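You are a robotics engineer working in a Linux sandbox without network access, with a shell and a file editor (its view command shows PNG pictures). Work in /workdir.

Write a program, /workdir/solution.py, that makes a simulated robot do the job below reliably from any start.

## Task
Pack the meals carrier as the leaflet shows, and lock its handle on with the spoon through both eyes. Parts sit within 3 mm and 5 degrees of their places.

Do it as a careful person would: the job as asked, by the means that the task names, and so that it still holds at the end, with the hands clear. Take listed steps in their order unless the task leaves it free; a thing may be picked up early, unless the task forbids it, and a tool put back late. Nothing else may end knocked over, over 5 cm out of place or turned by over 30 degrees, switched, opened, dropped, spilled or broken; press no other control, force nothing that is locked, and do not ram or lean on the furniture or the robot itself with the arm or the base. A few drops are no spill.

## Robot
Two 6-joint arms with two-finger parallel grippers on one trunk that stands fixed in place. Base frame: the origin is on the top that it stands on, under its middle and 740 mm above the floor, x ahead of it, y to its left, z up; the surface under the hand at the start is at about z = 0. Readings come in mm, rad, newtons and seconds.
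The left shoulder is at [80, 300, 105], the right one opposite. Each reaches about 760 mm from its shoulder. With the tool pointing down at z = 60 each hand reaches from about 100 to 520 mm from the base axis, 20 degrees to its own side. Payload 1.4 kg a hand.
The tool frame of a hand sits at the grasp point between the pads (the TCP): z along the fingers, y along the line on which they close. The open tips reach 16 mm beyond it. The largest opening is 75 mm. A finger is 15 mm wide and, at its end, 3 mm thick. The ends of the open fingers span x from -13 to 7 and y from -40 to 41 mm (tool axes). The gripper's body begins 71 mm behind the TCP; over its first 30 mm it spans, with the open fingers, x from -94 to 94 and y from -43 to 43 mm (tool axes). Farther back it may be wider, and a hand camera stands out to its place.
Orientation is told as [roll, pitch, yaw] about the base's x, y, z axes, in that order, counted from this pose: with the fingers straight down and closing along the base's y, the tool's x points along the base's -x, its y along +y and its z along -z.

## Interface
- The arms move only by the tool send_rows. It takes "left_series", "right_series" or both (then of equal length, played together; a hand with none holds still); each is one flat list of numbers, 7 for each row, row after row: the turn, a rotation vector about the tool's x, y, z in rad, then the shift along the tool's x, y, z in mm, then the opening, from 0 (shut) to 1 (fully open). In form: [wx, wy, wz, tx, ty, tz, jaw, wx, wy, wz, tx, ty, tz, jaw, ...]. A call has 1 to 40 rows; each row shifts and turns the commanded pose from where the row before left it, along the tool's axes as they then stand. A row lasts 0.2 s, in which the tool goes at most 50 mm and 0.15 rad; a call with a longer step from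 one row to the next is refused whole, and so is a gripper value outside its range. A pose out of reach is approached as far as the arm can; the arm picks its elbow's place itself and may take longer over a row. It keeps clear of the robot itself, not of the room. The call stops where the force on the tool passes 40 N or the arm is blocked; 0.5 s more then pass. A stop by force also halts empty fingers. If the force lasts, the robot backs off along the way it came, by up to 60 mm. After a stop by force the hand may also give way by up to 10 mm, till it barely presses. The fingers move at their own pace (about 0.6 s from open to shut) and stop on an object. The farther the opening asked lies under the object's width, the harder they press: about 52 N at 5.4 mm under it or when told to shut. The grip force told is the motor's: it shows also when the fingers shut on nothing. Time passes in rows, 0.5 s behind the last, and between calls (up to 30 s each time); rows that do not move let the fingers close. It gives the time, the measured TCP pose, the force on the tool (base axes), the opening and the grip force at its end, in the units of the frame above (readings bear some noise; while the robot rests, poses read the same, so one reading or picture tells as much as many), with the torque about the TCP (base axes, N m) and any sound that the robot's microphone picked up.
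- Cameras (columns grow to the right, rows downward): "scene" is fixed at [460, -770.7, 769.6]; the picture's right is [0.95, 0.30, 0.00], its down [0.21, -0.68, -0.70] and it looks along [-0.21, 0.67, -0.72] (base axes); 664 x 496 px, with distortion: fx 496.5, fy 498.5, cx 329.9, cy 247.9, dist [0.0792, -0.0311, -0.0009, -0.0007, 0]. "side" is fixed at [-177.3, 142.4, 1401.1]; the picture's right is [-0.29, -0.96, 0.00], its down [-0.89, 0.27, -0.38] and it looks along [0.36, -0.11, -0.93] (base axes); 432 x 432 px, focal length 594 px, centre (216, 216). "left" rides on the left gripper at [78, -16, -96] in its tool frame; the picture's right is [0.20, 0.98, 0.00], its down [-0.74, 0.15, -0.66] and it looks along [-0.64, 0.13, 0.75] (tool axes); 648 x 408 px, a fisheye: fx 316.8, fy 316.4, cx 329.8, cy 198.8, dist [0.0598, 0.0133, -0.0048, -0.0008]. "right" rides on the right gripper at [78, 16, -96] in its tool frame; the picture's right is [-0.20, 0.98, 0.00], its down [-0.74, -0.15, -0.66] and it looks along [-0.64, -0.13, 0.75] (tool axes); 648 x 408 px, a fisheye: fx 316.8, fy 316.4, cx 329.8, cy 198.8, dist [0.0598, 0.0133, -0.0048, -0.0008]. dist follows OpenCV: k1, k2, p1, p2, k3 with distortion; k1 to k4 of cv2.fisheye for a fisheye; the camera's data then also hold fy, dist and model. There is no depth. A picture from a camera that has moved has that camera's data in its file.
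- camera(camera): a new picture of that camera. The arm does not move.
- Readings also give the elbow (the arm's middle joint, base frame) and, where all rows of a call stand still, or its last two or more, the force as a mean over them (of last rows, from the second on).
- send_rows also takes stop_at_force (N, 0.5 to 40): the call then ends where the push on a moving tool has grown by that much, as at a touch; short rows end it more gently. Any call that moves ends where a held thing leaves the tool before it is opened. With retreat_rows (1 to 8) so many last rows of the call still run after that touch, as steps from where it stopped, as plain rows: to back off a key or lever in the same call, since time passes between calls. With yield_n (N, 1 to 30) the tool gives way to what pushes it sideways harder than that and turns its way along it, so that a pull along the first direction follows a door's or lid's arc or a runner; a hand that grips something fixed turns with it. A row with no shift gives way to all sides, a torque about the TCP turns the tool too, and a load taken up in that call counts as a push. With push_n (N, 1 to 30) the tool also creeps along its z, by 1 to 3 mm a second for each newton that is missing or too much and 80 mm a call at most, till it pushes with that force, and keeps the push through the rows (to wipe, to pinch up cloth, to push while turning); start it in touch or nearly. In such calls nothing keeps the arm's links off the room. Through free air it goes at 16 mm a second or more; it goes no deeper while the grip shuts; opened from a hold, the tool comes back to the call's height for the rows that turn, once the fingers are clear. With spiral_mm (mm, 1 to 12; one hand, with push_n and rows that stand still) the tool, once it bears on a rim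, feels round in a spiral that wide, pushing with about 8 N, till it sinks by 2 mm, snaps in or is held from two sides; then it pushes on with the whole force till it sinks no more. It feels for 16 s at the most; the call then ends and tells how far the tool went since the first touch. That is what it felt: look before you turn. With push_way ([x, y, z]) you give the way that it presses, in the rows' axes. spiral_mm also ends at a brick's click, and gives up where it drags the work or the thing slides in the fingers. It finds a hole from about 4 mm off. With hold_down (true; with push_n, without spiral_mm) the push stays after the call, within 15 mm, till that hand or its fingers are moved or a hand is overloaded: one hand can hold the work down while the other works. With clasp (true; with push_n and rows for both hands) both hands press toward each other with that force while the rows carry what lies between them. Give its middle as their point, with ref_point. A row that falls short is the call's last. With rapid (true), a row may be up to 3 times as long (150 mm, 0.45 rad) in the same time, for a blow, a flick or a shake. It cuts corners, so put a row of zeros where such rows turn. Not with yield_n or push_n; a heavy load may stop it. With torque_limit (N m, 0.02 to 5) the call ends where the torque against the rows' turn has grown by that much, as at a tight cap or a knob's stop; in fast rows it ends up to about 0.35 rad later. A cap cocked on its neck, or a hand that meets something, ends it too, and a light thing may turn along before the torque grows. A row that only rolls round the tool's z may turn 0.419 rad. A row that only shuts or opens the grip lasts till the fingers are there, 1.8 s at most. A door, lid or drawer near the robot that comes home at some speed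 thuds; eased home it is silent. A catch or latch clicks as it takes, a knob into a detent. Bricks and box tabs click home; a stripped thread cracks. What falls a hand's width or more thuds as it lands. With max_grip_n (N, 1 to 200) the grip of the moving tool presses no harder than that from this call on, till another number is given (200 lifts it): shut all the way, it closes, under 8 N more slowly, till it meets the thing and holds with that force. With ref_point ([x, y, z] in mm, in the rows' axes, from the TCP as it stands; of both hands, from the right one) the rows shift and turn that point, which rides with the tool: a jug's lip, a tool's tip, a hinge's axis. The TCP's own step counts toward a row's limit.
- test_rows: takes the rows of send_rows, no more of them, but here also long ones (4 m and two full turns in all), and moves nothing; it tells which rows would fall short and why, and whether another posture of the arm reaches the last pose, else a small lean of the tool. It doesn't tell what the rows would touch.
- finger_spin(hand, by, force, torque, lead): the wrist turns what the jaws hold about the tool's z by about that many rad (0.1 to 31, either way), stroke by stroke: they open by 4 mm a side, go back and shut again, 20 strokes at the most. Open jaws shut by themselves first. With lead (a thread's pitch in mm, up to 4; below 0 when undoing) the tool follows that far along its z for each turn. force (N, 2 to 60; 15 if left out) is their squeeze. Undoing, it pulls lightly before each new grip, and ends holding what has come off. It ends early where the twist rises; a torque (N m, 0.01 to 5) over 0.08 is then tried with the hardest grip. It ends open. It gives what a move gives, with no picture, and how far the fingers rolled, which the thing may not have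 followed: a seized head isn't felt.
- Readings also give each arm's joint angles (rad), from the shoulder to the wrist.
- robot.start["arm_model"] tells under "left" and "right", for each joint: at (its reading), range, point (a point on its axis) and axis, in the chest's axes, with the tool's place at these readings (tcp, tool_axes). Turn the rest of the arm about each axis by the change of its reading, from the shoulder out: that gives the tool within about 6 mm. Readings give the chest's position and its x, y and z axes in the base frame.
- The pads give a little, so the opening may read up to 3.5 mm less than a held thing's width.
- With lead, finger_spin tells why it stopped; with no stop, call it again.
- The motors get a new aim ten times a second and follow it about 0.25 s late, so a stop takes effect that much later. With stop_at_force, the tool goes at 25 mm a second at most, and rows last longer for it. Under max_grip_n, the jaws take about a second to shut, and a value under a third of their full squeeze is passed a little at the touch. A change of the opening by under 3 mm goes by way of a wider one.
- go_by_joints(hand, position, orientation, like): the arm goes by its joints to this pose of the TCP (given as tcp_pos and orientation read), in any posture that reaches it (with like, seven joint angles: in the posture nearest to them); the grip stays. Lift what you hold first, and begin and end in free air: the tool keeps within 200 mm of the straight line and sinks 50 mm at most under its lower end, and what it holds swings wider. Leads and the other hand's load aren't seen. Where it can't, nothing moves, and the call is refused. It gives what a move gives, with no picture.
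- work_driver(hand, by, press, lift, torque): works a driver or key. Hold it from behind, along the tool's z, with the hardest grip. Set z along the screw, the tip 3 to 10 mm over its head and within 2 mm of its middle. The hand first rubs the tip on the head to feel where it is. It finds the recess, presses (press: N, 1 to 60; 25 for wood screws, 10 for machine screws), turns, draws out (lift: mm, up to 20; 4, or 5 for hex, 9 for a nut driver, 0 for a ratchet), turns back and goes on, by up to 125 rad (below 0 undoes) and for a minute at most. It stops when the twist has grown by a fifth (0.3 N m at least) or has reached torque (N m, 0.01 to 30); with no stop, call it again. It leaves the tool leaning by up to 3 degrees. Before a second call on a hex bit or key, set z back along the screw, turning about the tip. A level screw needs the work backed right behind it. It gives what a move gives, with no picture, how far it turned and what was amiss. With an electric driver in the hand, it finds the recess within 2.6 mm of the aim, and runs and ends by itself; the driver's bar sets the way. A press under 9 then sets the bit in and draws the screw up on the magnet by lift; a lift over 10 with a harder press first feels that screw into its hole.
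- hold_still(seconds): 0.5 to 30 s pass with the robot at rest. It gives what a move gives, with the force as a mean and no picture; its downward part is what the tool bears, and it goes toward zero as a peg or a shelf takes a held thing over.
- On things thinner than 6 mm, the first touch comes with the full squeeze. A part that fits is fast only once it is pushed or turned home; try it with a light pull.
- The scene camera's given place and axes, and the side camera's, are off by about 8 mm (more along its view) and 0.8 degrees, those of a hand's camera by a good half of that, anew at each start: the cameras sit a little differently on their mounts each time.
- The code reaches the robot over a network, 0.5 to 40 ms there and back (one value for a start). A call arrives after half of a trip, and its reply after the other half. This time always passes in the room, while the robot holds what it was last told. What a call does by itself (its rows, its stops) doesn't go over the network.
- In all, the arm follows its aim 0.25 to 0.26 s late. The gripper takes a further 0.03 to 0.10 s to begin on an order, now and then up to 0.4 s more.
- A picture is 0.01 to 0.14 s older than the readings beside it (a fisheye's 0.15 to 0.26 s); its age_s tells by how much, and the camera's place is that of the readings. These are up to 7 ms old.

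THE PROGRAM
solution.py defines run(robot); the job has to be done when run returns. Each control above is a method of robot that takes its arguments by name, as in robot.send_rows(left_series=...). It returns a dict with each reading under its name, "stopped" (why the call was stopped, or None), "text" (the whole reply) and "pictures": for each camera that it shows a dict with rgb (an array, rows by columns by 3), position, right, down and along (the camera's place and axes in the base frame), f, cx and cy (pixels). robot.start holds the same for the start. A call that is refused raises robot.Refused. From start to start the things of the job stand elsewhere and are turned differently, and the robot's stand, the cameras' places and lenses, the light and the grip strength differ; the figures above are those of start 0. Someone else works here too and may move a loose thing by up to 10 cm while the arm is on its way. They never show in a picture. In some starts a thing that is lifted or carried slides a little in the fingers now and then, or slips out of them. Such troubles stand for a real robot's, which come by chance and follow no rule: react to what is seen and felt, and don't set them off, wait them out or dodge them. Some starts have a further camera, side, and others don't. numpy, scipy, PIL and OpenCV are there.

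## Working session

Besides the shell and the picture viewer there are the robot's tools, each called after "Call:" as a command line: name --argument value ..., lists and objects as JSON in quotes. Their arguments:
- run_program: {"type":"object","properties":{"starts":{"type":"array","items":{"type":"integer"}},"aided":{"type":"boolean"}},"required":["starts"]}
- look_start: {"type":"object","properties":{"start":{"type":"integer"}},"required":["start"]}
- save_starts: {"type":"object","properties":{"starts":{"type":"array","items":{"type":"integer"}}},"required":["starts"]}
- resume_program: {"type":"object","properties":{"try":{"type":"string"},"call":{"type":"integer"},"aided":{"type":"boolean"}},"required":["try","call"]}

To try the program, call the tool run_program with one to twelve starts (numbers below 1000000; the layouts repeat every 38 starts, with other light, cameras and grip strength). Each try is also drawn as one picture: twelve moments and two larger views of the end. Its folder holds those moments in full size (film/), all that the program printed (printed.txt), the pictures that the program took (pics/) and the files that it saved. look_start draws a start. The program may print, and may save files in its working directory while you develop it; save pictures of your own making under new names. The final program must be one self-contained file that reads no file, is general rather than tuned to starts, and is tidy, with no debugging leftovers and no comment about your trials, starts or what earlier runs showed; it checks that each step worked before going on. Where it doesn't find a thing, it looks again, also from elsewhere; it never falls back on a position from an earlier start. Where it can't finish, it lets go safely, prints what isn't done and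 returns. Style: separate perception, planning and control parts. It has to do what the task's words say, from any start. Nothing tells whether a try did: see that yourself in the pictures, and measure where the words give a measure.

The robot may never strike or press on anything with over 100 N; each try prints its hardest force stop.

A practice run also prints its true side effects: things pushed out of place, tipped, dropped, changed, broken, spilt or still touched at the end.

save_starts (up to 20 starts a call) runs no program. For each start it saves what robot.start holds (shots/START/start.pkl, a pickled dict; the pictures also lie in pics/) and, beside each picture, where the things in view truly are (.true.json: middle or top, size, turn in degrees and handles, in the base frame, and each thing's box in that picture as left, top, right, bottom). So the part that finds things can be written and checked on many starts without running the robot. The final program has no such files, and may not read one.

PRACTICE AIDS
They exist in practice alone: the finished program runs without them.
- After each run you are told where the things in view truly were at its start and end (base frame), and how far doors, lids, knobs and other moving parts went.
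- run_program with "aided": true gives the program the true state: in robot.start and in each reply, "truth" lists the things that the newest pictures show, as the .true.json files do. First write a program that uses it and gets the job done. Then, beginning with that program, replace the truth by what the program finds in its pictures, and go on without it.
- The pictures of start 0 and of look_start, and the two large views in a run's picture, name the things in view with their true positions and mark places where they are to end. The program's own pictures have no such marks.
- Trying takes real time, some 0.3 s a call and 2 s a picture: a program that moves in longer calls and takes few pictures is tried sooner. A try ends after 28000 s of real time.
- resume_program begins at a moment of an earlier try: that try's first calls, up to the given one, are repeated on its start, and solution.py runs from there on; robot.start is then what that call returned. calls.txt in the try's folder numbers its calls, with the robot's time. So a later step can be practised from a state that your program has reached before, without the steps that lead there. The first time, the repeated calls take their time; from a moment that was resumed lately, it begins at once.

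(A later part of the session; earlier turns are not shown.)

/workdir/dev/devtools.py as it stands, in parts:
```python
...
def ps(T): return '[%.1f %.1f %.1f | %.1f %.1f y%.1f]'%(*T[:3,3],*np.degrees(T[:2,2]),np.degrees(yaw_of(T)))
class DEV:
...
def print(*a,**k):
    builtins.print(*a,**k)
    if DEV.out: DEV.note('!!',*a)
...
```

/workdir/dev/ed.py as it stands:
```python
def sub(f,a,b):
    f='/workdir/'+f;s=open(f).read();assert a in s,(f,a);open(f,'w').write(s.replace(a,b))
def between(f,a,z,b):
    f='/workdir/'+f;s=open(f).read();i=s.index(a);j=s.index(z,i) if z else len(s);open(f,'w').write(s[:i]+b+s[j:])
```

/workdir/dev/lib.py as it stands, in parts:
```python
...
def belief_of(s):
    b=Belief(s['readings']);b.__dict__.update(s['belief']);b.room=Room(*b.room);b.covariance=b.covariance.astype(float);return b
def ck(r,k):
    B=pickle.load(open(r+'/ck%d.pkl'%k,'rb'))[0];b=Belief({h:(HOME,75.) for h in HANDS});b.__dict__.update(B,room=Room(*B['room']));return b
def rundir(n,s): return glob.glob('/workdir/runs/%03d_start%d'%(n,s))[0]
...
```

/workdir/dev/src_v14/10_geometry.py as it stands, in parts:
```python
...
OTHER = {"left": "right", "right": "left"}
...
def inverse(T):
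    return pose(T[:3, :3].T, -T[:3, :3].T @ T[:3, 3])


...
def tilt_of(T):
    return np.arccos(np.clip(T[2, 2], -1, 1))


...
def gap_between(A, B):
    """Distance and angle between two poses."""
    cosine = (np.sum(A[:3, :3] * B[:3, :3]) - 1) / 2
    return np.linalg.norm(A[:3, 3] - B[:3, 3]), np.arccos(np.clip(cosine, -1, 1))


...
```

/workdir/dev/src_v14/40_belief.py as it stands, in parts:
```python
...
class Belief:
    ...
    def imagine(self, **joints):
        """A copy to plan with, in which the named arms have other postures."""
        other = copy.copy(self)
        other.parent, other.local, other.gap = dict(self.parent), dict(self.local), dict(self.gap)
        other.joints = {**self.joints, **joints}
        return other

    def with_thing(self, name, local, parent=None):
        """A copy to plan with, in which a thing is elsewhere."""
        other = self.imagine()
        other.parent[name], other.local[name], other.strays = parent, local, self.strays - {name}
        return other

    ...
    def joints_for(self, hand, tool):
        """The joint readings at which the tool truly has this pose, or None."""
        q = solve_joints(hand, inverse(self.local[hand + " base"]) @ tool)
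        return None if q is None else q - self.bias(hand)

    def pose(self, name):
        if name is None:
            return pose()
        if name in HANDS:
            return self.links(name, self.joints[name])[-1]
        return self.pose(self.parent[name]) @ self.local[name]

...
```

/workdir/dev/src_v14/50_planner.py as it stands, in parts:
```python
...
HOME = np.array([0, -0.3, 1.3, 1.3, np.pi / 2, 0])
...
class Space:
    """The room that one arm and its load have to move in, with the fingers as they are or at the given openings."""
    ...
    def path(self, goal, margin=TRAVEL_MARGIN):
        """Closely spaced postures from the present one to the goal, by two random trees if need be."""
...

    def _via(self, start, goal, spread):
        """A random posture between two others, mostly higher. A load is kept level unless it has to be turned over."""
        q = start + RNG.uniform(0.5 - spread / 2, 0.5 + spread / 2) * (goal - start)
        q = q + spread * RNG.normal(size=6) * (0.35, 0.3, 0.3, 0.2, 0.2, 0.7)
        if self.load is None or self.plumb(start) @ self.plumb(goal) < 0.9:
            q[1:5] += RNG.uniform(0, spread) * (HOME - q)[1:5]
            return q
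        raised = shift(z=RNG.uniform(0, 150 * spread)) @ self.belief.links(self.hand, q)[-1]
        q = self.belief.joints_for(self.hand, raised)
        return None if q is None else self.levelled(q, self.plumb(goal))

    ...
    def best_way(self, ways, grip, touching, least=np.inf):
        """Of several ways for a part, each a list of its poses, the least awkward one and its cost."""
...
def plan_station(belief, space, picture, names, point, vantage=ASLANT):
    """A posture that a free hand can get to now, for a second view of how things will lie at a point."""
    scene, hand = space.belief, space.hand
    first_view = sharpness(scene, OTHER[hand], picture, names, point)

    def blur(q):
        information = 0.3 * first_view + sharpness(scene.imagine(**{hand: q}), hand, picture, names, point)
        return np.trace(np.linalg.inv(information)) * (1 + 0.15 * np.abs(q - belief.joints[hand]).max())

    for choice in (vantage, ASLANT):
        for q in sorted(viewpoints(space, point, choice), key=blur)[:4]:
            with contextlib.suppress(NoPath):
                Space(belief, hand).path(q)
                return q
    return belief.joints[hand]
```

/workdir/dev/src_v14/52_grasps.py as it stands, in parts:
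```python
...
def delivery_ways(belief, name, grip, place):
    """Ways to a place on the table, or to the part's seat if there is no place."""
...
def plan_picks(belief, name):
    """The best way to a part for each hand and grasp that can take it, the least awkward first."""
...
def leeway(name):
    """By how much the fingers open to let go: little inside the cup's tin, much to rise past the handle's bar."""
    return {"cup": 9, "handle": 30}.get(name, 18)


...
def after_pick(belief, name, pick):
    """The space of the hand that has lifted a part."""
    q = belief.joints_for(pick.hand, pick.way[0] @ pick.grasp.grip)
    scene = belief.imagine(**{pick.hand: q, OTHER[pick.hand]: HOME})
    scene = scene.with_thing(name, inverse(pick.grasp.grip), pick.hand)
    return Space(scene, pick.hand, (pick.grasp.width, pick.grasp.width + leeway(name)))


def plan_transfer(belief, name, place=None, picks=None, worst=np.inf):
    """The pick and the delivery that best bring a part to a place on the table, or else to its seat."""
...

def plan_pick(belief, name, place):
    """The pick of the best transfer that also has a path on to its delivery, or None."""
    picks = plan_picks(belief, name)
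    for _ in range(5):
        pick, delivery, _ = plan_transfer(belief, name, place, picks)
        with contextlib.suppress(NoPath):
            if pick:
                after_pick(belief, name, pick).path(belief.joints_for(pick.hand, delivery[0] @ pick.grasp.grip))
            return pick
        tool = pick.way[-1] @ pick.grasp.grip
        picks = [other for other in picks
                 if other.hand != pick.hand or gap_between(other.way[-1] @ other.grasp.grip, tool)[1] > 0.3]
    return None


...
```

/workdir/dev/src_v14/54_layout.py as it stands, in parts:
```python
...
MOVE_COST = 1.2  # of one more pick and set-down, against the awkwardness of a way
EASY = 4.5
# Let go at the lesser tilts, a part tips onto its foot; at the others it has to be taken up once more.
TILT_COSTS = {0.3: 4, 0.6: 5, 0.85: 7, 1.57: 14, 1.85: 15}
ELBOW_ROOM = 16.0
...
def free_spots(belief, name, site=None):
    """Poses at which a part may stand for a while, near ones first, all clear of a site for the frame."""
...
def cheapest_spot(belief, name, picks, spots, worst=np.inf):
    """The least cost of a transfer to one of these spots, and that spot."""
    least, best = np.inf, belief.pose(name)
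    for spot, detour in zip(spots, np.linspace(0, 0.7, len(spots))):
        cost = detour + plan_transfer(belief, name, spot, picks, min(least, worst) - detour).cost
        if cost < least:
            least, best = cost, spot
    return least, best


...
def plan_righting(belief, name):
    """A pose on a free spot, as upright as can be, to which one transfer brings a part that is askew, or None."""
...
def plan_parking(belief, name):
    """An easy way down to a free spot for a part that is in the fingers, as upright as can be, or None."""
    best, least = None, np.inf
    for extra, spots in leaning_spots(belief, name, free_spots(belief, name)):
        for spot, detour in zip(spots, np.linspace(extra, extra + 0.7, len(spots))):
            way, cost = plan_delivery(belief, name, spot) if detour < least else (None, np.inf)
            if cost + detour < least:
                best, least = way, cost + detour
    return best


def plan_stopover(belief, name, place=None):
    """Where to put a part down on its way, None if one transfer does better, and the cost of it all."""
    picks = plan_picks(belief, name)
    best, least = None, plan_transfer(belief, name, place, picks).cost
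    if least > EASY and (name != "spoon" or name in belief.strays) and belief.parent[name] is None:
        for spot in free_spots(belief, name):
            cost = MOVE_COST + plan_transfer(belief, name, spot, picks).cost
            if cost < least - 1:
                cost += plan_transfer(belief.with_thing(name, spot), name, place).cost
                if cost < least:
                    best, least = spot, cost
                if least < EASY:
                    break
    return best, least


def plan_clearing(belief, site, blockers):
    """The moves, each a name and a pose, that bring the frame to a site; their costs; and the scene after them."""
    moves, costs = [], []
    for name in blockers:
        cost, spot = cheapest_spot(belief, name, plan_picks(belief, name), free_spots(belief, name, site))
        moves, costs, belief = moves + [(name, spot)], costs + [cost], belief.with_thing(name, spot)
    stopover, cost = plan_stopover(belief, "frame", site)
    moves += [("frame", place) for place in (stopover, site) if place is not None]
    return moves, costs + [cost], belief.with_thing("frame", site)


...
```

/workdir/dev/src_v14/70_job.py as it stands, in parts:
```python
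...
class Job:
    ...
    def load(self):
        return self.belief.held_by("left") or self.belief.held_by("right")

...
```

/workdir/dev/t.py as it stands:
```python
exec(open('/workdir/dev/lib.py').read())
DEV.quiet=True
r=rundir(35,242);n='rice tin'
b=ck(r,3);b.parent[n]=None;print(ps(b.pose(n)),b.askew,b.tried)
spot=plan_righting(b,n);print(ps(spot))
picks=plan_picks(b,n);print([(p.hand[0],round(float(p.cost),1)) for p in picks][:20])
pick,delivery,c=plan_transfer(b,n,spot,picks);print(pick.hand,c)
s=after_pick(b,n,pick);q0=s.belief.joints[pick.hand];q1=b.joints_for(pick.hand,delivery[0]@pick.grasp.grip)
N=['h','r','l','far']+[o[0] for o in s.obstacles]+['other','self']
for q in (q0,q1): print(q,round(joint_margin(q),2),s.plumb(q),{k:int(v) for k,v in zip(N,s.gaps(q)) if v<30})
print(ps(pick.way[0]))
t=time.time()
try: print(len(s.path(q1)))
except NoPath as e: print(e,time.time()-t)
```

```bash
cd /workdir && export OMP_NUM_THREADS=1 OPENBLAS_NUM_THREADS=1; python - <<'E'
exec(open('dev/ed.py').read())
P='src/50_planner.py';G='src/52_grasps.py';L='src/54_layout.py'
sub(P,'''    def _via(self, start, goal, spread):''','''    def reaches(self, goal):
        with contextlib.suppress(NoPath):
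            return bool(self.path(goal))
        return False

    def _via(self, start, goal, spread):''')
sub(P,'''            with contextlib.suppress(NoPath):
                Space(belief, hand).path(q)
                return q
''','''            if Space(belief, hand).reaches(q):
                return q
''')
between(G,'def plan_pick(belief, name, place):',None,'''def has_path(belief, name, transfer):
    """Whether the hand that has lifted a part can travel on to its delivery."""
    pick, delivery, _ = transfer
    return after_pick(belief, name, pick).reaches(belief.joints_for(pick.hand, delivery[0] @ pick.grasp.grip))


def plan_pick(belief, name, place):
    """The pick of the best transfer that has a path, or None."""
    picks = plan_picks(belief, name)
    for _ in range(5):
        pick, _, _ = transfer = plan_transfer(belief, name, place, picks)
        if pick is None or has_path(belief, name, transfer):
            return pick
        tool = pick.way[-1] @ pick.grasp.grip
        picks = [other for other in picks
                 if other.hand != pick.hand or gap_between(other.way[-1] @ other.grasp.grip, tool)[1] > 0.3]
    return None


def plan_delivery(belief, name, place, worst=np.inf):
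    """The best way, and its cost, for a part as it now sits in the fingers; no way if it has no path."""
    hand, grip = belief.parent[name], inverse(belief.local[name])
    space = Space(belief.imagine(**{OTHER[hand]: HOME}), hand, (belief.gap[hand], belief.gap[hand] + leeway(name)))
    way, cost = space.best_way(delivery_ways(belief, name, grip, place), grip, [], worst)
    return (way, cost) if way and space.reaches(belief.joints_for(hand, way[0] @ grip)) else (None, np.inf)
''')
sub(L,'''        cost = detour + plan_transfer(belief, name, spot, picks, min(least, worst) - detour).cost
        if cost < least:
            least, best = cost, spot
''','''        transfer = plan_transfer(belief, name, spot, picks, min(least, worst) - detour)
        if transfer.pick and has_path(belief, name, transfer):
            least, best = detour + transfer.cost, spot
''')
sub(L,'''            way, cost = plan_delivery(belief, name, spot) if detour < least else (None, np.inf)
            if cost + detour < least:
''','''            way, cost = plan_delivery(belief, name, spot, least - detour) if detour < least else (None, np.inf)
            if way:
''')
between(L,'def plan_stopover(','def plan_clearing','''def plan_stopover(belief, name, place=None):
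    """Where to put a part down on its way, None if one transfer does better, and the cost of it all."""
    picks, stray = plan_picks(belief, name), name in belief.strays

    def passable(scene, goal):
        return not stray or plan_pick(scene, name, goal) is not None

    best, least = None, plan_transfer(belief, name, place, picks).cost if passable(belief, place) else np.inf
    if least > EASY and (name != "spoon" or stray) and belief.parent[name] is None:
        for spot in free_spots(belief, name):
            cost, scene = MOVE_COST + plan_transfer(belief, name, spot, picks).cost, belief.with_thing(name, spot)
            if cost < least - 1:
                cost += plan_transfer(scene, name, place).cost
                if cost < least and passable(belief, spot) and passable(scene, place):
                    best, least = spot, cost
                if least < EASY:
                    break
    return best, least


''')
sub(L,'0.85: 7, 1.57','0.85: 7, 1.1: 10, 1.57')
E
python dev/t.py | head -2; cat > dev/t2.py <<'E'
exec(open('/workdir/dev/lib.py').read())
DEV.quiet=True
r=rundir(35,241);n='handle'
for k in (10,11,12,13):
    b=ck(r,k)
    # the pose at which it was found
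    S=[pickle.load(open(f,'rb')) for f in sorted(glob.glob(r+'/s*.pkl'))[130:220]];c=pickle.load(open(r+'/ck%d.pkl'%k,'rb'))[3]
    s=next(s for s in S if s['call']>c and s['belief']['parent'].get(n,1) is None);b=belief_of(s);b.tried=[]
    t=time.time();picks=plan_picks(b,n);spot=plan_righting(b,n)
    print(k,ps(b.pose(n)),round(tilt_of(b.pose(n)),2),len(picks),[(p.hand[0],p.grasp.width,round(np.degrees(np.arctan2(p.grasp.grip[0,2],p.grasp.grip[2,2]))),round(float(p.cost),1)) for p in picks[:40:4]],'->',spot is not None and round(tilt_of(spot),2),'%.0fs'%(time.time()-t))
E
python dev/t2.py
```

```text
[297.4 116.9 4.1 | 1.6 7.0 y69.2] ['rice tin'] [('right', array([1.44, 0.6 , 1.48, 0.67, 2.45, 1.1 ])), ('right', array([ 0.82,  0.26,  2.04,  0.08,  1.01, -0.57]))]
[352.2 -151.5 24.8 | -10.6 30.5 y109.2]
10 [533.4 87.0 46.4 | 34.5 -38.4 y-123.2] 2.02 4 [('l', 32, 20, 6.5)] -> 1.85 3s
11 [449.0 151.9 47.1 | 25.4 -26.3 y132.3] 2.45 9 [('l', 32, 30, 1.0), ('l', 32, 0, 1.0), ('l', 32, 0, 6.3)] -> 1.57 4s
12 [453.2 148.9 47.0 | 32.7 -16.9 y-29.5] 2.44 9 [('l', 32, 20, 1.0), ('l', 32, 0, 1.0), ('l', 32, 0, 6.5)] -> 1.57 4s
13 [460.5 145.5 47.1 | 36.0 6.8 y-170.2] 2.45 12 [('l', 32, 30, 1.0), ('l', 32, -10, 1.0), ('l', 32, 20, 5.4)] -> 1.57 4s
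```

```bash
cd /workdir && sed -n '/^# ====/,$p' src/44_finder.py | sed -n '95,318p'; cat src/42_sight.py
```

```text
    lying = SPOON_LYING if name == "spoon" and "rest" in belief.things else pose()
    return [pose(rot_z(yaw)) @ lying for yaw in np.arange(low, high, 6 / shape.radius)]


def looks_right(belief, views, name):
    """Whether a thing has its colour, and a pale tin its filling, unless it is covered or upside down."""
    if name not in TINTS or name in belief.parent.values() or tilt_of(belief.pose(name)) > np.pi - 0.15:
        return True
    tints, signs = [], []
    for view in views:
        belief.track(view.readings)
        picture, seen_pose = view.picture, belief.relation(view.hand + " camera", name)[0]
        eye = inverse(seen_pose)[:3, 3]

        def shown(edges):
            return edges[in_view(belief, view.hand, picture, apply(seen_pose, edges[:, :3]), [name])
                         & ~SHAPES[name].solids[0].hides(edges[:, :3], eye) & (edges[:, 2] < eye[2])]

        face, floor = shown(circle(0.6 * SHAPES[name].radius, TINTS[name][2], 24)), shown(circle(TIN_BORE, 2.5, 36))
        floor = floor[(unit(floor[:, :3] - eye) * unit(floor[:, :3])).sum(1) > 0.16]
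        if len(face):
            tints += list(tint_match(picture.colours(apply(seen_pose, face[:, :3])), name))
        if len(floor):
            signs += list(bareness(picture, seen_pose, floor))
    DEV.looks(name, tints, signs)  # DEV
    if name in ("rice tin", "empty tin") and (len(signs) < 6 or (np.median(signs) > 0) != (name == "empty tin")):
        return False
    return len(tints) >= 8 and np.mean(tints) > 0.3


def bareness(picture, seen_pose, floor):
    """Positive where a tin shows its floor's sharp edge, negative where bright rice hides the lower wall."""
    outline = Outline(picture, seen_pose, floor[:, :3], floor[:, 3:])
    offset, strength, _ = picture.edges_across(outline.pixels, outline.normals, 0.8)
    lower, upper = (picture.colours(apply(seen_pose, floor[:, :3] + height * UP)).sum(1) + 15 for height in (8, 27))
    return np.minimum(strength * (np.abs(offset) < 1.5), 12) / 6 - 1 - 6 * np.log(lower / upper)


def weigh(belief, views, name, guess, spread):
    """Try a guess from the first view against all of them: its merit, and the belief that it leads to."""
    trial, showing, seen, expected = copy.deepcopy(belief), [], 0.0, 0.0
    trial.put(name, guess, spread)
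    for view in views:
        trial.track(view.readings)
        fit, H = match(trial, view, name)
        share = len(fit.points) / len(SHAPES[name].points)
        if share > 0.15 and fit.support > GOOD_SUPPORT:
            trial.absorb(H, fit.information, fit.pull, fit_noise(name))
            showing.append(view)
        if not showing:
            return 0.0, None
        share *= min(1.0, 450 / np.linalg.norm(fit.expected[:3, 3])) ** 2
        seen, expected = seen + share * fit.support, expected + share
    if name == "spoon" and ("rest" in trial.missing or gap_between(trial.pose("rest"), trial.pose(name))[0] > 20):
        seen *= 0.78  # any straight line is much like a spoon
    return seen / (expected + 0.12) * looks_right(trial, showing, name), trial


def vacant(belief, places):
    """Which places are off the leaflet, and off the round things that have been found."""
    free = np.ones(places.shape[:-1], bool)
    for name in belief.things:
        local = apply(inverse(belief.pose(name)), places)
        if name == "leaflet":
            free &= SHAPES[name].distance(local) > 30
        elif name in TINTS and belief.parent[name] is None:
            free &= np.linalg.norm(local[..., :2], axis=-1) > SHAPES[name].radius + 10
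    return free


def clearest_views(belief, views, name):
    def clearness(view):
        belief.track(view.readings)
        fit, _ = match(belief, view, name)
        return len(fit.points) * (fit.support - GOOD_SUPPORT)

    return sorted(views, key=clearness, reverse=True)


def table_guesses(belief, views, name, corners):
    """Likely places of a thing, each as score, pose and view. The spoon and its rest are first sought at each other."""
    partner = {"spoon": "rest", "rest": "spoon"}.get(name)
    if partner in belief.things and belief.parent[partner] is None:
        for view, turn in itertools.product(clearest_views(belief, views, partner)[:2], (0, np.pi)):
            yield 1.0, upright(belief.pose(partner), 0) @ pose(rot_z(turn)), view
    places = grid(np.rint(corners / (3 * CELL)) * 3 * CELL, CELL)
    allowed = vacant(belief, places)
    guesses = [(score, guess, view) for view in views
               for score, guess in Overlay(belief, view, places).guesses(name, stances(belief, name), allowed)]
    yield from sorted(guesses, key=lambda entry: -entry[0])


def edge_score(cameras, edges, middles, turns, reach):
    """For many poses at once, how much better a shape's edges meet those of some pictures than crosswise ones do."""
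    R, score = turns.as_matrix().transpose(0, 2, 1), 0
    lines, tangents = edges[:, :3] @ R + middles[:, None], edges[:, 3:6] @ R
    for picture, to_camera in cameras:
        points = rod_outline(lines, tangents, edges[:, 6:], inverse(to_camera)[:3, 3]) if edges[:, 6].any() else lines
        pixels = picture.project(apply(to_camera, points))
        along, index = picture.project(apply(to_camera, points + tangents)) - pixels, picture.index_of(pixels)
        score += picture.edge_nearness(index, along @ QUARTER_TURN, reach)
        score -= 0.6 * picture.edge_nearness(index, along, reach)
    return score.mean(1) / len(cameras)


def tint_score(cameras, name, points, axes):
    """For many poses at once, how well the best of some pictures shows a thing's colour, if its top faces any."""
    scores = [np.where((unit(inverse(to_camera)[:3, 3] - points) * axes).sum(1) > 0.1,
                       tint_match(picture.colours(apply(to_camera, points)), name), -1)
              for picture, to_camera in cameras]
    return np.where(np.max(scores, 0) < 0, 0.5, np.max(scores, 0))


def random_turns(corners, count, most_tilt):
    """Orientations of a thing with these corners about its middle; in half of them it rests on a face."""
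    planes, ups = ConvexHull(corners, qhull_options="QJ").equations, unit(RNG.normal(size=(count, 3)))
    ups[::2] = -planes[(ups[::2] @ planes[:, :3].T / planes[:, 3]).argmax(1), :3]
    yaws, tilts = RNG.uniform(0, 2 * np.pi, count), np.arccos(ups[:, 2].clip(-1, 1)) % most_tilt
    return Rotation.from_euler("ZYZ", np.c_[yaws, tilts, np.arctan2(ups[:, 1], -ups[:, 0])])


def breed_pose(belief, cameras, name, place):
    """The best score and pose, at any tilt, that a thing has on a tile of the table, by breeding random poses."""
    edges, count = SHAPES[name].fallen, 6000
    edges, middle = edges[np.linspace(0, len(edges) - 1, 40).astype(int)], edges[:, :3].mean(0)
    edges[:, :3] -= middle

    def resting_heights(turns):
        return -(turns.as_matrix()[:, 2] @ edges[:, :3].T).min(1)

    turns = random_turns(SHAPES[name].fallen[:, :3] - middle, count, MOST_TILT.get(name, 1.8))
    heights = resting_heights(turns) + RNG.exponential(7, count)
    middles = np.c_[place[:2] + TILE * RNG.uniform(-0.5, 0.5, (count, 2)), heights]
    size, brood = np.linalg.norm(edges[:, :3], axis=1).mean(), 1
    for parents, reach in ((120, 14), (60, 11), (40, 9), (25, 7), (15, 6), (10, 5), (6, 4), (4, 4), (1, 3)):
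        reach = min(reach, 0.3 * size)
        score = edge_score(cameras, edges, middles, turns, reach) * vacant(belief, middles)
        score /= 1 + ((middles[:, 2] - resting_heights(turns)) / (2 * size)) ** 2
        if name in TINTS:
            tops = middles + turns.apply(TINTS[name][2] * UP - middle)
            score *= 0.3 + tint_score(cameras, name, tops, turns.apply(UP))
        best = score.reshape(-1, brood).argmax(1) + np.arange(0, len(score), brood)
        best, brood = best[np.argsort(-score[best])[:parents]], 20 + 400 // parents
        winner = score[best[0]], pose(turns[best[0]].as_matrix(), middles[best[0]]) @ pose(p=-middle)
        scatter = 0.6 * reach * np.tile(np.linspace(0, 1, brood) ** 0.5, parents)
        change = scatter[:, None] * RNG.normal(size=(len(scatter), 6))
        spins = np.outer(RNG.uniform(0, 2 * np.pi, len(change)) * (RNG.random(len(change)) < 0.3), UP)
        spins[::brood] = 0
        middles = middles[best.repeat(brood)] + change[:, :3]
        turns = turns[best.repeat(brood)] * Rotation.from_rotvec(change[:, 3:] / size) * Rotation.from_rotvec(spins)
    return winner


def askew_guesses(belief, views, name, corners):
    """Likely poses of a thing that leans or lies, each as score, pose and view."""
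    tiles, cameras, clearness, guesses = grid(corners + TILE / 2, TILE, 40), [], [], []
    for view in views:
        belief.track(view.readings)
        cameras.append((view.picture, inverse(belief.pose(view.hand + " camera"))))
        distances = np.linalg.norm(apply(cameras[-1][1], tiles), axis=-1)
        clearness.append((table_in_view(belief, view.hand, view.picture, tiles) / distances).ravel())
    for place, clear in zip(tiles.reshape(-1, 3), np.transpose(clearness)):
        best = [k for k in np.argsort(-clear)[:4] if clear[k] > 1 / 750]
        if len(best) > 1:
            score, guess = breed_pose(belief, [cameras[k] for k in best], name, place)
            guesses.append((score * len(best) / (len(best) + 1), guess, views[best[0]]))
    return sorted(guesses, key=lambda entry: -entry[0])


def find(belief, views, name, corners, most, askew):
    """Search some views for a missing thing, and believe in it if a place has enough merit."""
    scene, best, tried = copy.deepcopy(belief), None, []
    turn = 0.08 if SHAPES[name].symmetry else 0
    guesses, spread = (askew_guesses, (6, 6, 6, 0.08, 0.08, turn)) if askew else (table_guesses, on_table(25, turn))
    for score, guess, view in guesses(scene, views, name, corners):
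        if score > 0.08 and sum(np.less(gap_between(guess, T), (25, 1)).all() for T in tried) < 2:
            tried.append(guess)
            order = sorted(views, key=lambda other: (other is not view, other.hand != view.hand))
            merit, trial = weigh(scene, order, name, guess, spread)
            DEV.guess(name, score, guess, merit)  # DEV
            if merit > most:
                best, most = trial, merit
            if most > SURE and len(tried) > (name == "spoon") or len(tried) == 6:
                break
    if best:
        best.track(belief.readings)
        vars(belief).update(vars(best))
        if askew:
            settle(belief, name)


def settle(belief, name):
    """What was sought at any tilt may stand or lie flat after all. The spoon is never on its edge."""
    T, H = belief.relation(None, name)
    if name == "spoon":
        offset = log_pose(inverse(T) @ upright(T @ shift(z=SPOON_TOP), 0) @ SPOON_LYING)
        flat = offset[2] > -4 and abs(offset[4]) < 0.04
        information = np.diag([0, 0, 1e2 * flat, 1e6, 1e6 * flat, 0])
        belief.absorb(H, information, information @ offset, 0)
    elif name not in belief.askew:
        belief.stand(name, 0)


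def find_missing(belief, views, corners, merits, askew=False):
    """Sure finds come first: they gauge the arms, and no look-alike can take their places."""
    for merit, name in itertools.product(merits, SEARCH_ORDER):
        if name in belief.missing and (name in PARTS or not askew):
            find(belief, views, name, corners, merit, askew)


def gauge(belief, views):
    """The first finds were linearised far from the truth: weigh all their evidence anew."""
    readings, verdicts = belief.readings, {}
    belief.doubt_all()
    for view in views:
        belief.track(view.readings)
        observe_fingers(belief, view)
        for name in SEARCH_ORDER:
            seen = observe(belief, [view], name) if name in belief.things else None
            verdicts[name] = verdicts.get(name) if seen is None else seen
    belief.track(readings)
    for name, seen in verdicts.items():
        if not seen:
            belief.forget(name)
# =============================================================================
# Perception: what a hand camera's picture adds to the belief
# =============================================================================

View = namedtuple("View", "hand picture readings")
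GOOD_SUPPORT, POOR_SUPPORT, LEAST_POINTS = 0.5, 0.35, 24
FALLEN = 0.35  # the tilt from which on more edges are needed to know a thing
RNG = np.random.default_rng(0)


def in_view(belief, hand, picture, points, but=()):
    """Which points, given in a hand camera's axes, its picture shows; the things named hide none."""
    camera = belief.pose(hand + " camera")
    world, eye = apply(camera, points), camera[:3, 3]
    shown = picture.contains(picture.project(points)) & (points[:, 2] > 10) & ~MAST.hides(world, eye)
    for arm in HANDS:
        links = belief.links(arm, belief.joints[arm])
        to_tool = inverse(links[-1])
        shown &= ~gripper_hides(apply(to_tool, world), apply(to_tool, eye), belief.gap[arm])
        shown &= ~balls_hide(link_balls(links), world, eye)
        if arm != hand:
            shown &= ~balls_hide(palm_balls(arm, links[-1]), world, eye)
    for name in belief.things:
        if name not in but:
            to_thing = inverse(belief.pose(name))
            shown[shown] = ~SHAPES[name].hides(apply(to_thing, world[shown]), apply(to_thing, eye))
    return shown


def visible_edges(belief, hand, picture, name, seen_pose):
    shape, eye = SHAPES[name], inverse(seen_pose)[:3, 3]
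    points, tangents = shape.points, shape.tangents
    if tilt_of(belief.pose(hand + " camera") @ seen_pose) > FALLEN:
        points, tangents, offsets = np.hsplit(shape.fallen, (3, 6))
        points = rod_outline(points, tangents, offsets, eye)
    shown = in_view(belief, hand, picture, apply(seen_pose, points), [name]) & ~shape.hides(points, eye)
    return points[shown], tangents[shown]


def fit_noise(name):
    """How far a fit may be off, however sharp it looks. The thin spoon tells next to nothing of its roll."""
    roll = adjoint(shift(z=(SPOON_BOTTOM + SPOON_TOP) / 2))[:, 3] * (0.1 if name == "spoon" else 0)
    return np.diag(np.square([0.15, 0.15, 0.2, 0.002, 0.002, 0.001])) + np.outer(roll, roll)


def match(belief, view, name):
    """Fit a thing to a picture within the belief's spread."""
    expected, H = belief.relation(view.hand + " camera", name)
    fit = Fit(view.picture, expected, H @ belief.covariance @ H.T + fit_noise(name),
              lambda seen_pose: visible_edges(belief, view.hand, view.picture, name, seen_pose), RNG)
    return fit, H


def admit_disturbance(belief, name, size=1.0):
    """Allow for a slide along the pads, a shift in the frame or a nudge on the table."""
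    turn = 0.1 if SHAPES[name].symmetry else 0
    if belief.parent[name] in HANDS:
        slide = [1, 0.25, 1, 0.005, 0.07, 0.005] if name == "spoon" else [3, 0.7, 3, 0.015, 0.07, 0.015]
        belief.loosen(name, size * np.array(slide), inverse(belief.local[name]))
    elif belief.parent[name] == "frame" or name in belief.askew:
        belief.loosen(name, size * np.array([4, 1, 0, 0, 0, 0.01] if name == "spoon" else [4, 4, 4, 0.07, 0.07, turn]))
    else:
        belief.loosen(name, size * np.array(on_table(6, turn)))


def foresee_droop(belief, hold, looks):
    """Pinched at one end, the spoon slowly tips from its first hold. Expect it to go on at that rate."""
    so_far, bowl = -rotvec((inverse(hold) @ belief.local["spoon"])[:3, :3])[1], shift(SPOON_BOWL, 0, SPOON_TOP)
    step = np.clip((so_far + 0.008) / (looks + 3), 0, 0.012)
    belief.local["spoon"] = belief.local["spoon"] @ bowl @ pose(rot_y(-step)) @ inverse(bowl)


def explain(belief, views, name, disturbance):
    """Fit a thing to views in turn, allowing for a disturbance: the mean support, the fits and the new belief."""
    trial, fits = copy.deepcopy(belief), []
    admit_disturbance(trial, name, disturbance)
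    for view in views:
        fit, H = match(trial, view, name)
        fit.dev = (trial.imagine(), view, name, fit, disturbance)  # DEV
        if len(fit.points) >= LEAST_POINTS:
            fits.append(fit)
            end_on = name == "spoon" and belief.parent[name] == view.hand  # weak fits mislead there
            if fit.support > GOOD_SUPPORT + 0.25 * end_on:
                trial.absorb(H, fit.information, fit.pull, fit_noise(name))
    counts = [len(fit.points) for fit in fits]
    return np.dot([fit.support for fit in fits], counts) / max(1, sum(counts)), fits, trial


def observe(belief, views, name, loose=True):
    """Update the belief by views of one moment: True if the thing is seen, False if missing, None if unclear."""
    def best_order(size):
        explanations = (explain(belief, order, name, size) for order in itertools.permutations(views))
        return max(explanations, key=lambda entry: entry[0])

    support, fits, after = best_order(0) if belief.parent[name] in HANDS else explain(belief, views, name, 0)
    for size, enough in ((1.0, 0.88 if belief.parent[name] in HANDS else 0.75), (2.5, 0.66)):
        if loose and fits and support < enough:
            wider = best_order(size)
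            chance_gain = max(0.08 if belief.parent[name] else 0.14, 12 / sum(len(fit.points) for fit in fits))
            if wider[0] > max(support + chance_gain, GOOD_SUPPORT + 0.1):
                support, fits, after = wider
    [DEV.fit(*fit.dev) for fit in fits]  # DEV
    if any(fit.support > GOOD_SUPPORT for fit in fits):
        vars(belief).update(vars(after))
        return True
    plenty = min(65, 0.35 * len(SHAPES[name].points))
    plain = [fit for fit in fits if len(fit.points) > plenty and np.linalg.norm(fit.expected[:3, 3]) < 500]
    return False if any(fit.support < POOR_SUPPORT for fit in plain) else None


def observe_fingers(belief, view):
    """The wide open fingers show how the camera sits on its hand."""
    if view.readings[view.hand][1] < FULL_GAP - 1:
        return
    expected, H = belief.relation(view.hand + " camera", view.hand)
    noise = np.diag(np.square([0.4, 0.2, 0.4, 0.002, 0.002, 0.002]))
    fit = Fit(view.picture, expected, H @ belief.covariance @ H.T + noise, lambda _: finger_edges(), RNG)
    if fit.support > 0.7:
        belief.absorb(H, fit.information, fit.pull, noise)
```

```bash
cd /workdir && ls && ls dev src && wc -l src/*.py solution.py && diff -r src dev/src_v14
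```

```text
build.py
dev
pics
runs
shots
solution.py
src
start0
dev:
a.png
aided.py
aided_maps.pkl
all.txt
askew107.pkl
askew132.pkl
askewtest.py
b.png
c.png
cam0.py
cams20.pkl
cams5.pkl
cuptest.py
d.png
devtools.py
dims.pkl
dims5.pkl
droop.py
drop.py
ed.py
exp.py
expl.py
fall_c1.pkl
fall_c2.pkl
fall_f2.pkl
fall_h1.pkl
falltest.py
final_v12.py
finalstat.py
findtest.py
kin.py
leaf.png
leafims.pkl
lib.py
lib0.py
mont.py
o1
o2
off1.py
off2.py
off2b.py
off3.py
off4.py
off_004_start5.pkl
off_006_start20.pkl
release.py
replay.py
resume.py
righttest.py
scenes0.png
scenes12.png
scenes24.png
scenes36.png
seatstat.py
shapes0.py
sites.py
slips.py
spoonstat.py
src_v1
src_v10
src_v11
src_v12
src_v13
src_v14
src_v2
src_v3
src_v4
src_v5
src_v6
src_v7
src_v8
src_v9
stuck.py
survey_opt.py
synth.py
synthsum.py
t.py
t2.py
tr
truth.py
unused.py

src:
10_geometry.py
20_models.py
30_pictures.py
40_belief.py
42_sight.py
44_finder.py
50_planner.py
52_grasps.py
54_layout.py
60_control.py
70_job.py
   209 src/10_geometry.py
   282 src/20_models.py
   193 src/30_pictures.py
   211 src/40_belief.py
   119 src/42_sight.py
   318 src/44_finder.py
   293 src/50_planner.py
   266 src/52_grasps.py
   181 src/54_layout.py
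   153 src/60_control.py
   435 src/70_job.py
  2640 solution.py
  5300 total
diff -r src/50_planner.py dev/src_v14/50_planner.py
151,155d150
<     def reaches(self, goal):
<         with contextlib.suppress(NoPath):
<             return bool(self.path(goal))
<         return False
< 
291c286,287
<             if Space(belief, hand).reaches(q):
---
>             with contextlib.suppress(NoPath):
>                 Space(belief, hand).path(q)
diff -r src/52_grasps.py dev/src_v14/52_grasps.py
242,247d241
< def has_path(belief, name, transfer):
<     """Whether the hand that has lifted a part can travel on to its delivery."""
<     pick, delivery, _ = transfer
<     return after_pick(belief, name, pick).reaches(belief.joints_for(pick.hand, delivery[0] @ pick.grasp.grip))
< 
< 
249c243
<     """The pick of the best transfer that has a path, or None."""
---
>     """The pick of the best transfer that also has a path on to its delivery, or None."""
252,253c246,249
<         pick, _, _ = transfer = plan_transfer(belief, name, place, picks)
<         if pick is None or has_path(belief, name, transfer):
---
>         pick, delivery, _ = plan_transfer(belief, name, place, picks)
>         with contextlib.suppress(NoPath):
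>             if pick:
>                 after_pick(belief, name, pick).path(belief.joints_for(pick.hand, delivery[0] @ pick.grasp.grip))
261,262c257,258
< def plan_delivery(belief, name, place, worst=np.inf):
<     """The best way, and its cost, for a part as it now sits in the fingers; no way if it has no path."""
---
> def plan_delivery(belief, name, place):
>     """The best way, and its cost, for a part as it now sits in the fingers."""
265,266c261
<     way, cost = space.best_way(delivery_ways(belief, name, grip, place), grip, [], worst)
<     return (way, cost) if way and space.reaches(belief.joints_for(hand, way[0] @ grip)) else (None, np.inf)
---
>     return space.best_way(delivery_ways(belief, name, grip, place), grip, [])
diff -r src/54_layout.py dev/src_v14/54_layout.py
8c8
< TILT_COSTS = {0.3: 4, 0.6: 5, 0.85: 7, 1.1: 10, 1.57: 14, 1.85: 15}
---
> TILT_COSTS = {0.3: 4, 0.6: 5, 0.85: 7, 1.57: 14, 1.85: 15}
57,59c57,59
<         transfer = plan_transfer(belief, name, spot, picks, min(least, worst) - detour)
<         if transfer.pick and has_path(belief, name, transfer):
<             least, best = detour + transfer.cost, spot
---
>         cost = detour + plan_transfer(belief, name, spot, picks, min(least, worst) - detour).cost
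>         if cost < least:
>             least, best = cost, spot
91,92c91,92
<             way, cost = plan_delivery(belief, name, spot, least - detour) if detour < least else (None, np.inf)
<             if way:
---
>             way, cost = plan_delivery(belief, name, spot) if detour < least else (None, np.inf)
>             if cost + detour < least:
99,105c99,101
<     picks, stray = plan_picks(belief, name), name in belief.strays
< 
<     def passable(scene, goal):
<         return not stray or plan_pick(scene, name, goal) is not None
< 
<     best, least = None, plan_transfer(belief, name, place, picks).cost if passable(belief, place) else np.inf
<     if least > EASY and (name != "spoon" or stray) and belief.parent[name] is None:
---
>     picks = plan_picks(belief, name)
>     best, least = None, plan_transfer(belief, name, place, picks).cost
>     if least > EASY and (name != "spoon" or name in belief.strays) and belief.parent[name] is None:
107c103
<             cost, scene = MOVE_COST + plan_transfer(belief, name, spot, picks).cost, belief.with_thing(name, spot)
---
>             cost = MOVE_COST + plan_transfer(belief, name, spot, picks).cost
109,110c105,106
<                 cost += plan_transfer(scene, name, place).cost
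<                 if cost < least and passable(belief, spot) and passable(scene, place):
---
>                 cost += plan_transfer(belief.with_thing(name, spot), name, place).cost
>                 if cost < least:
```

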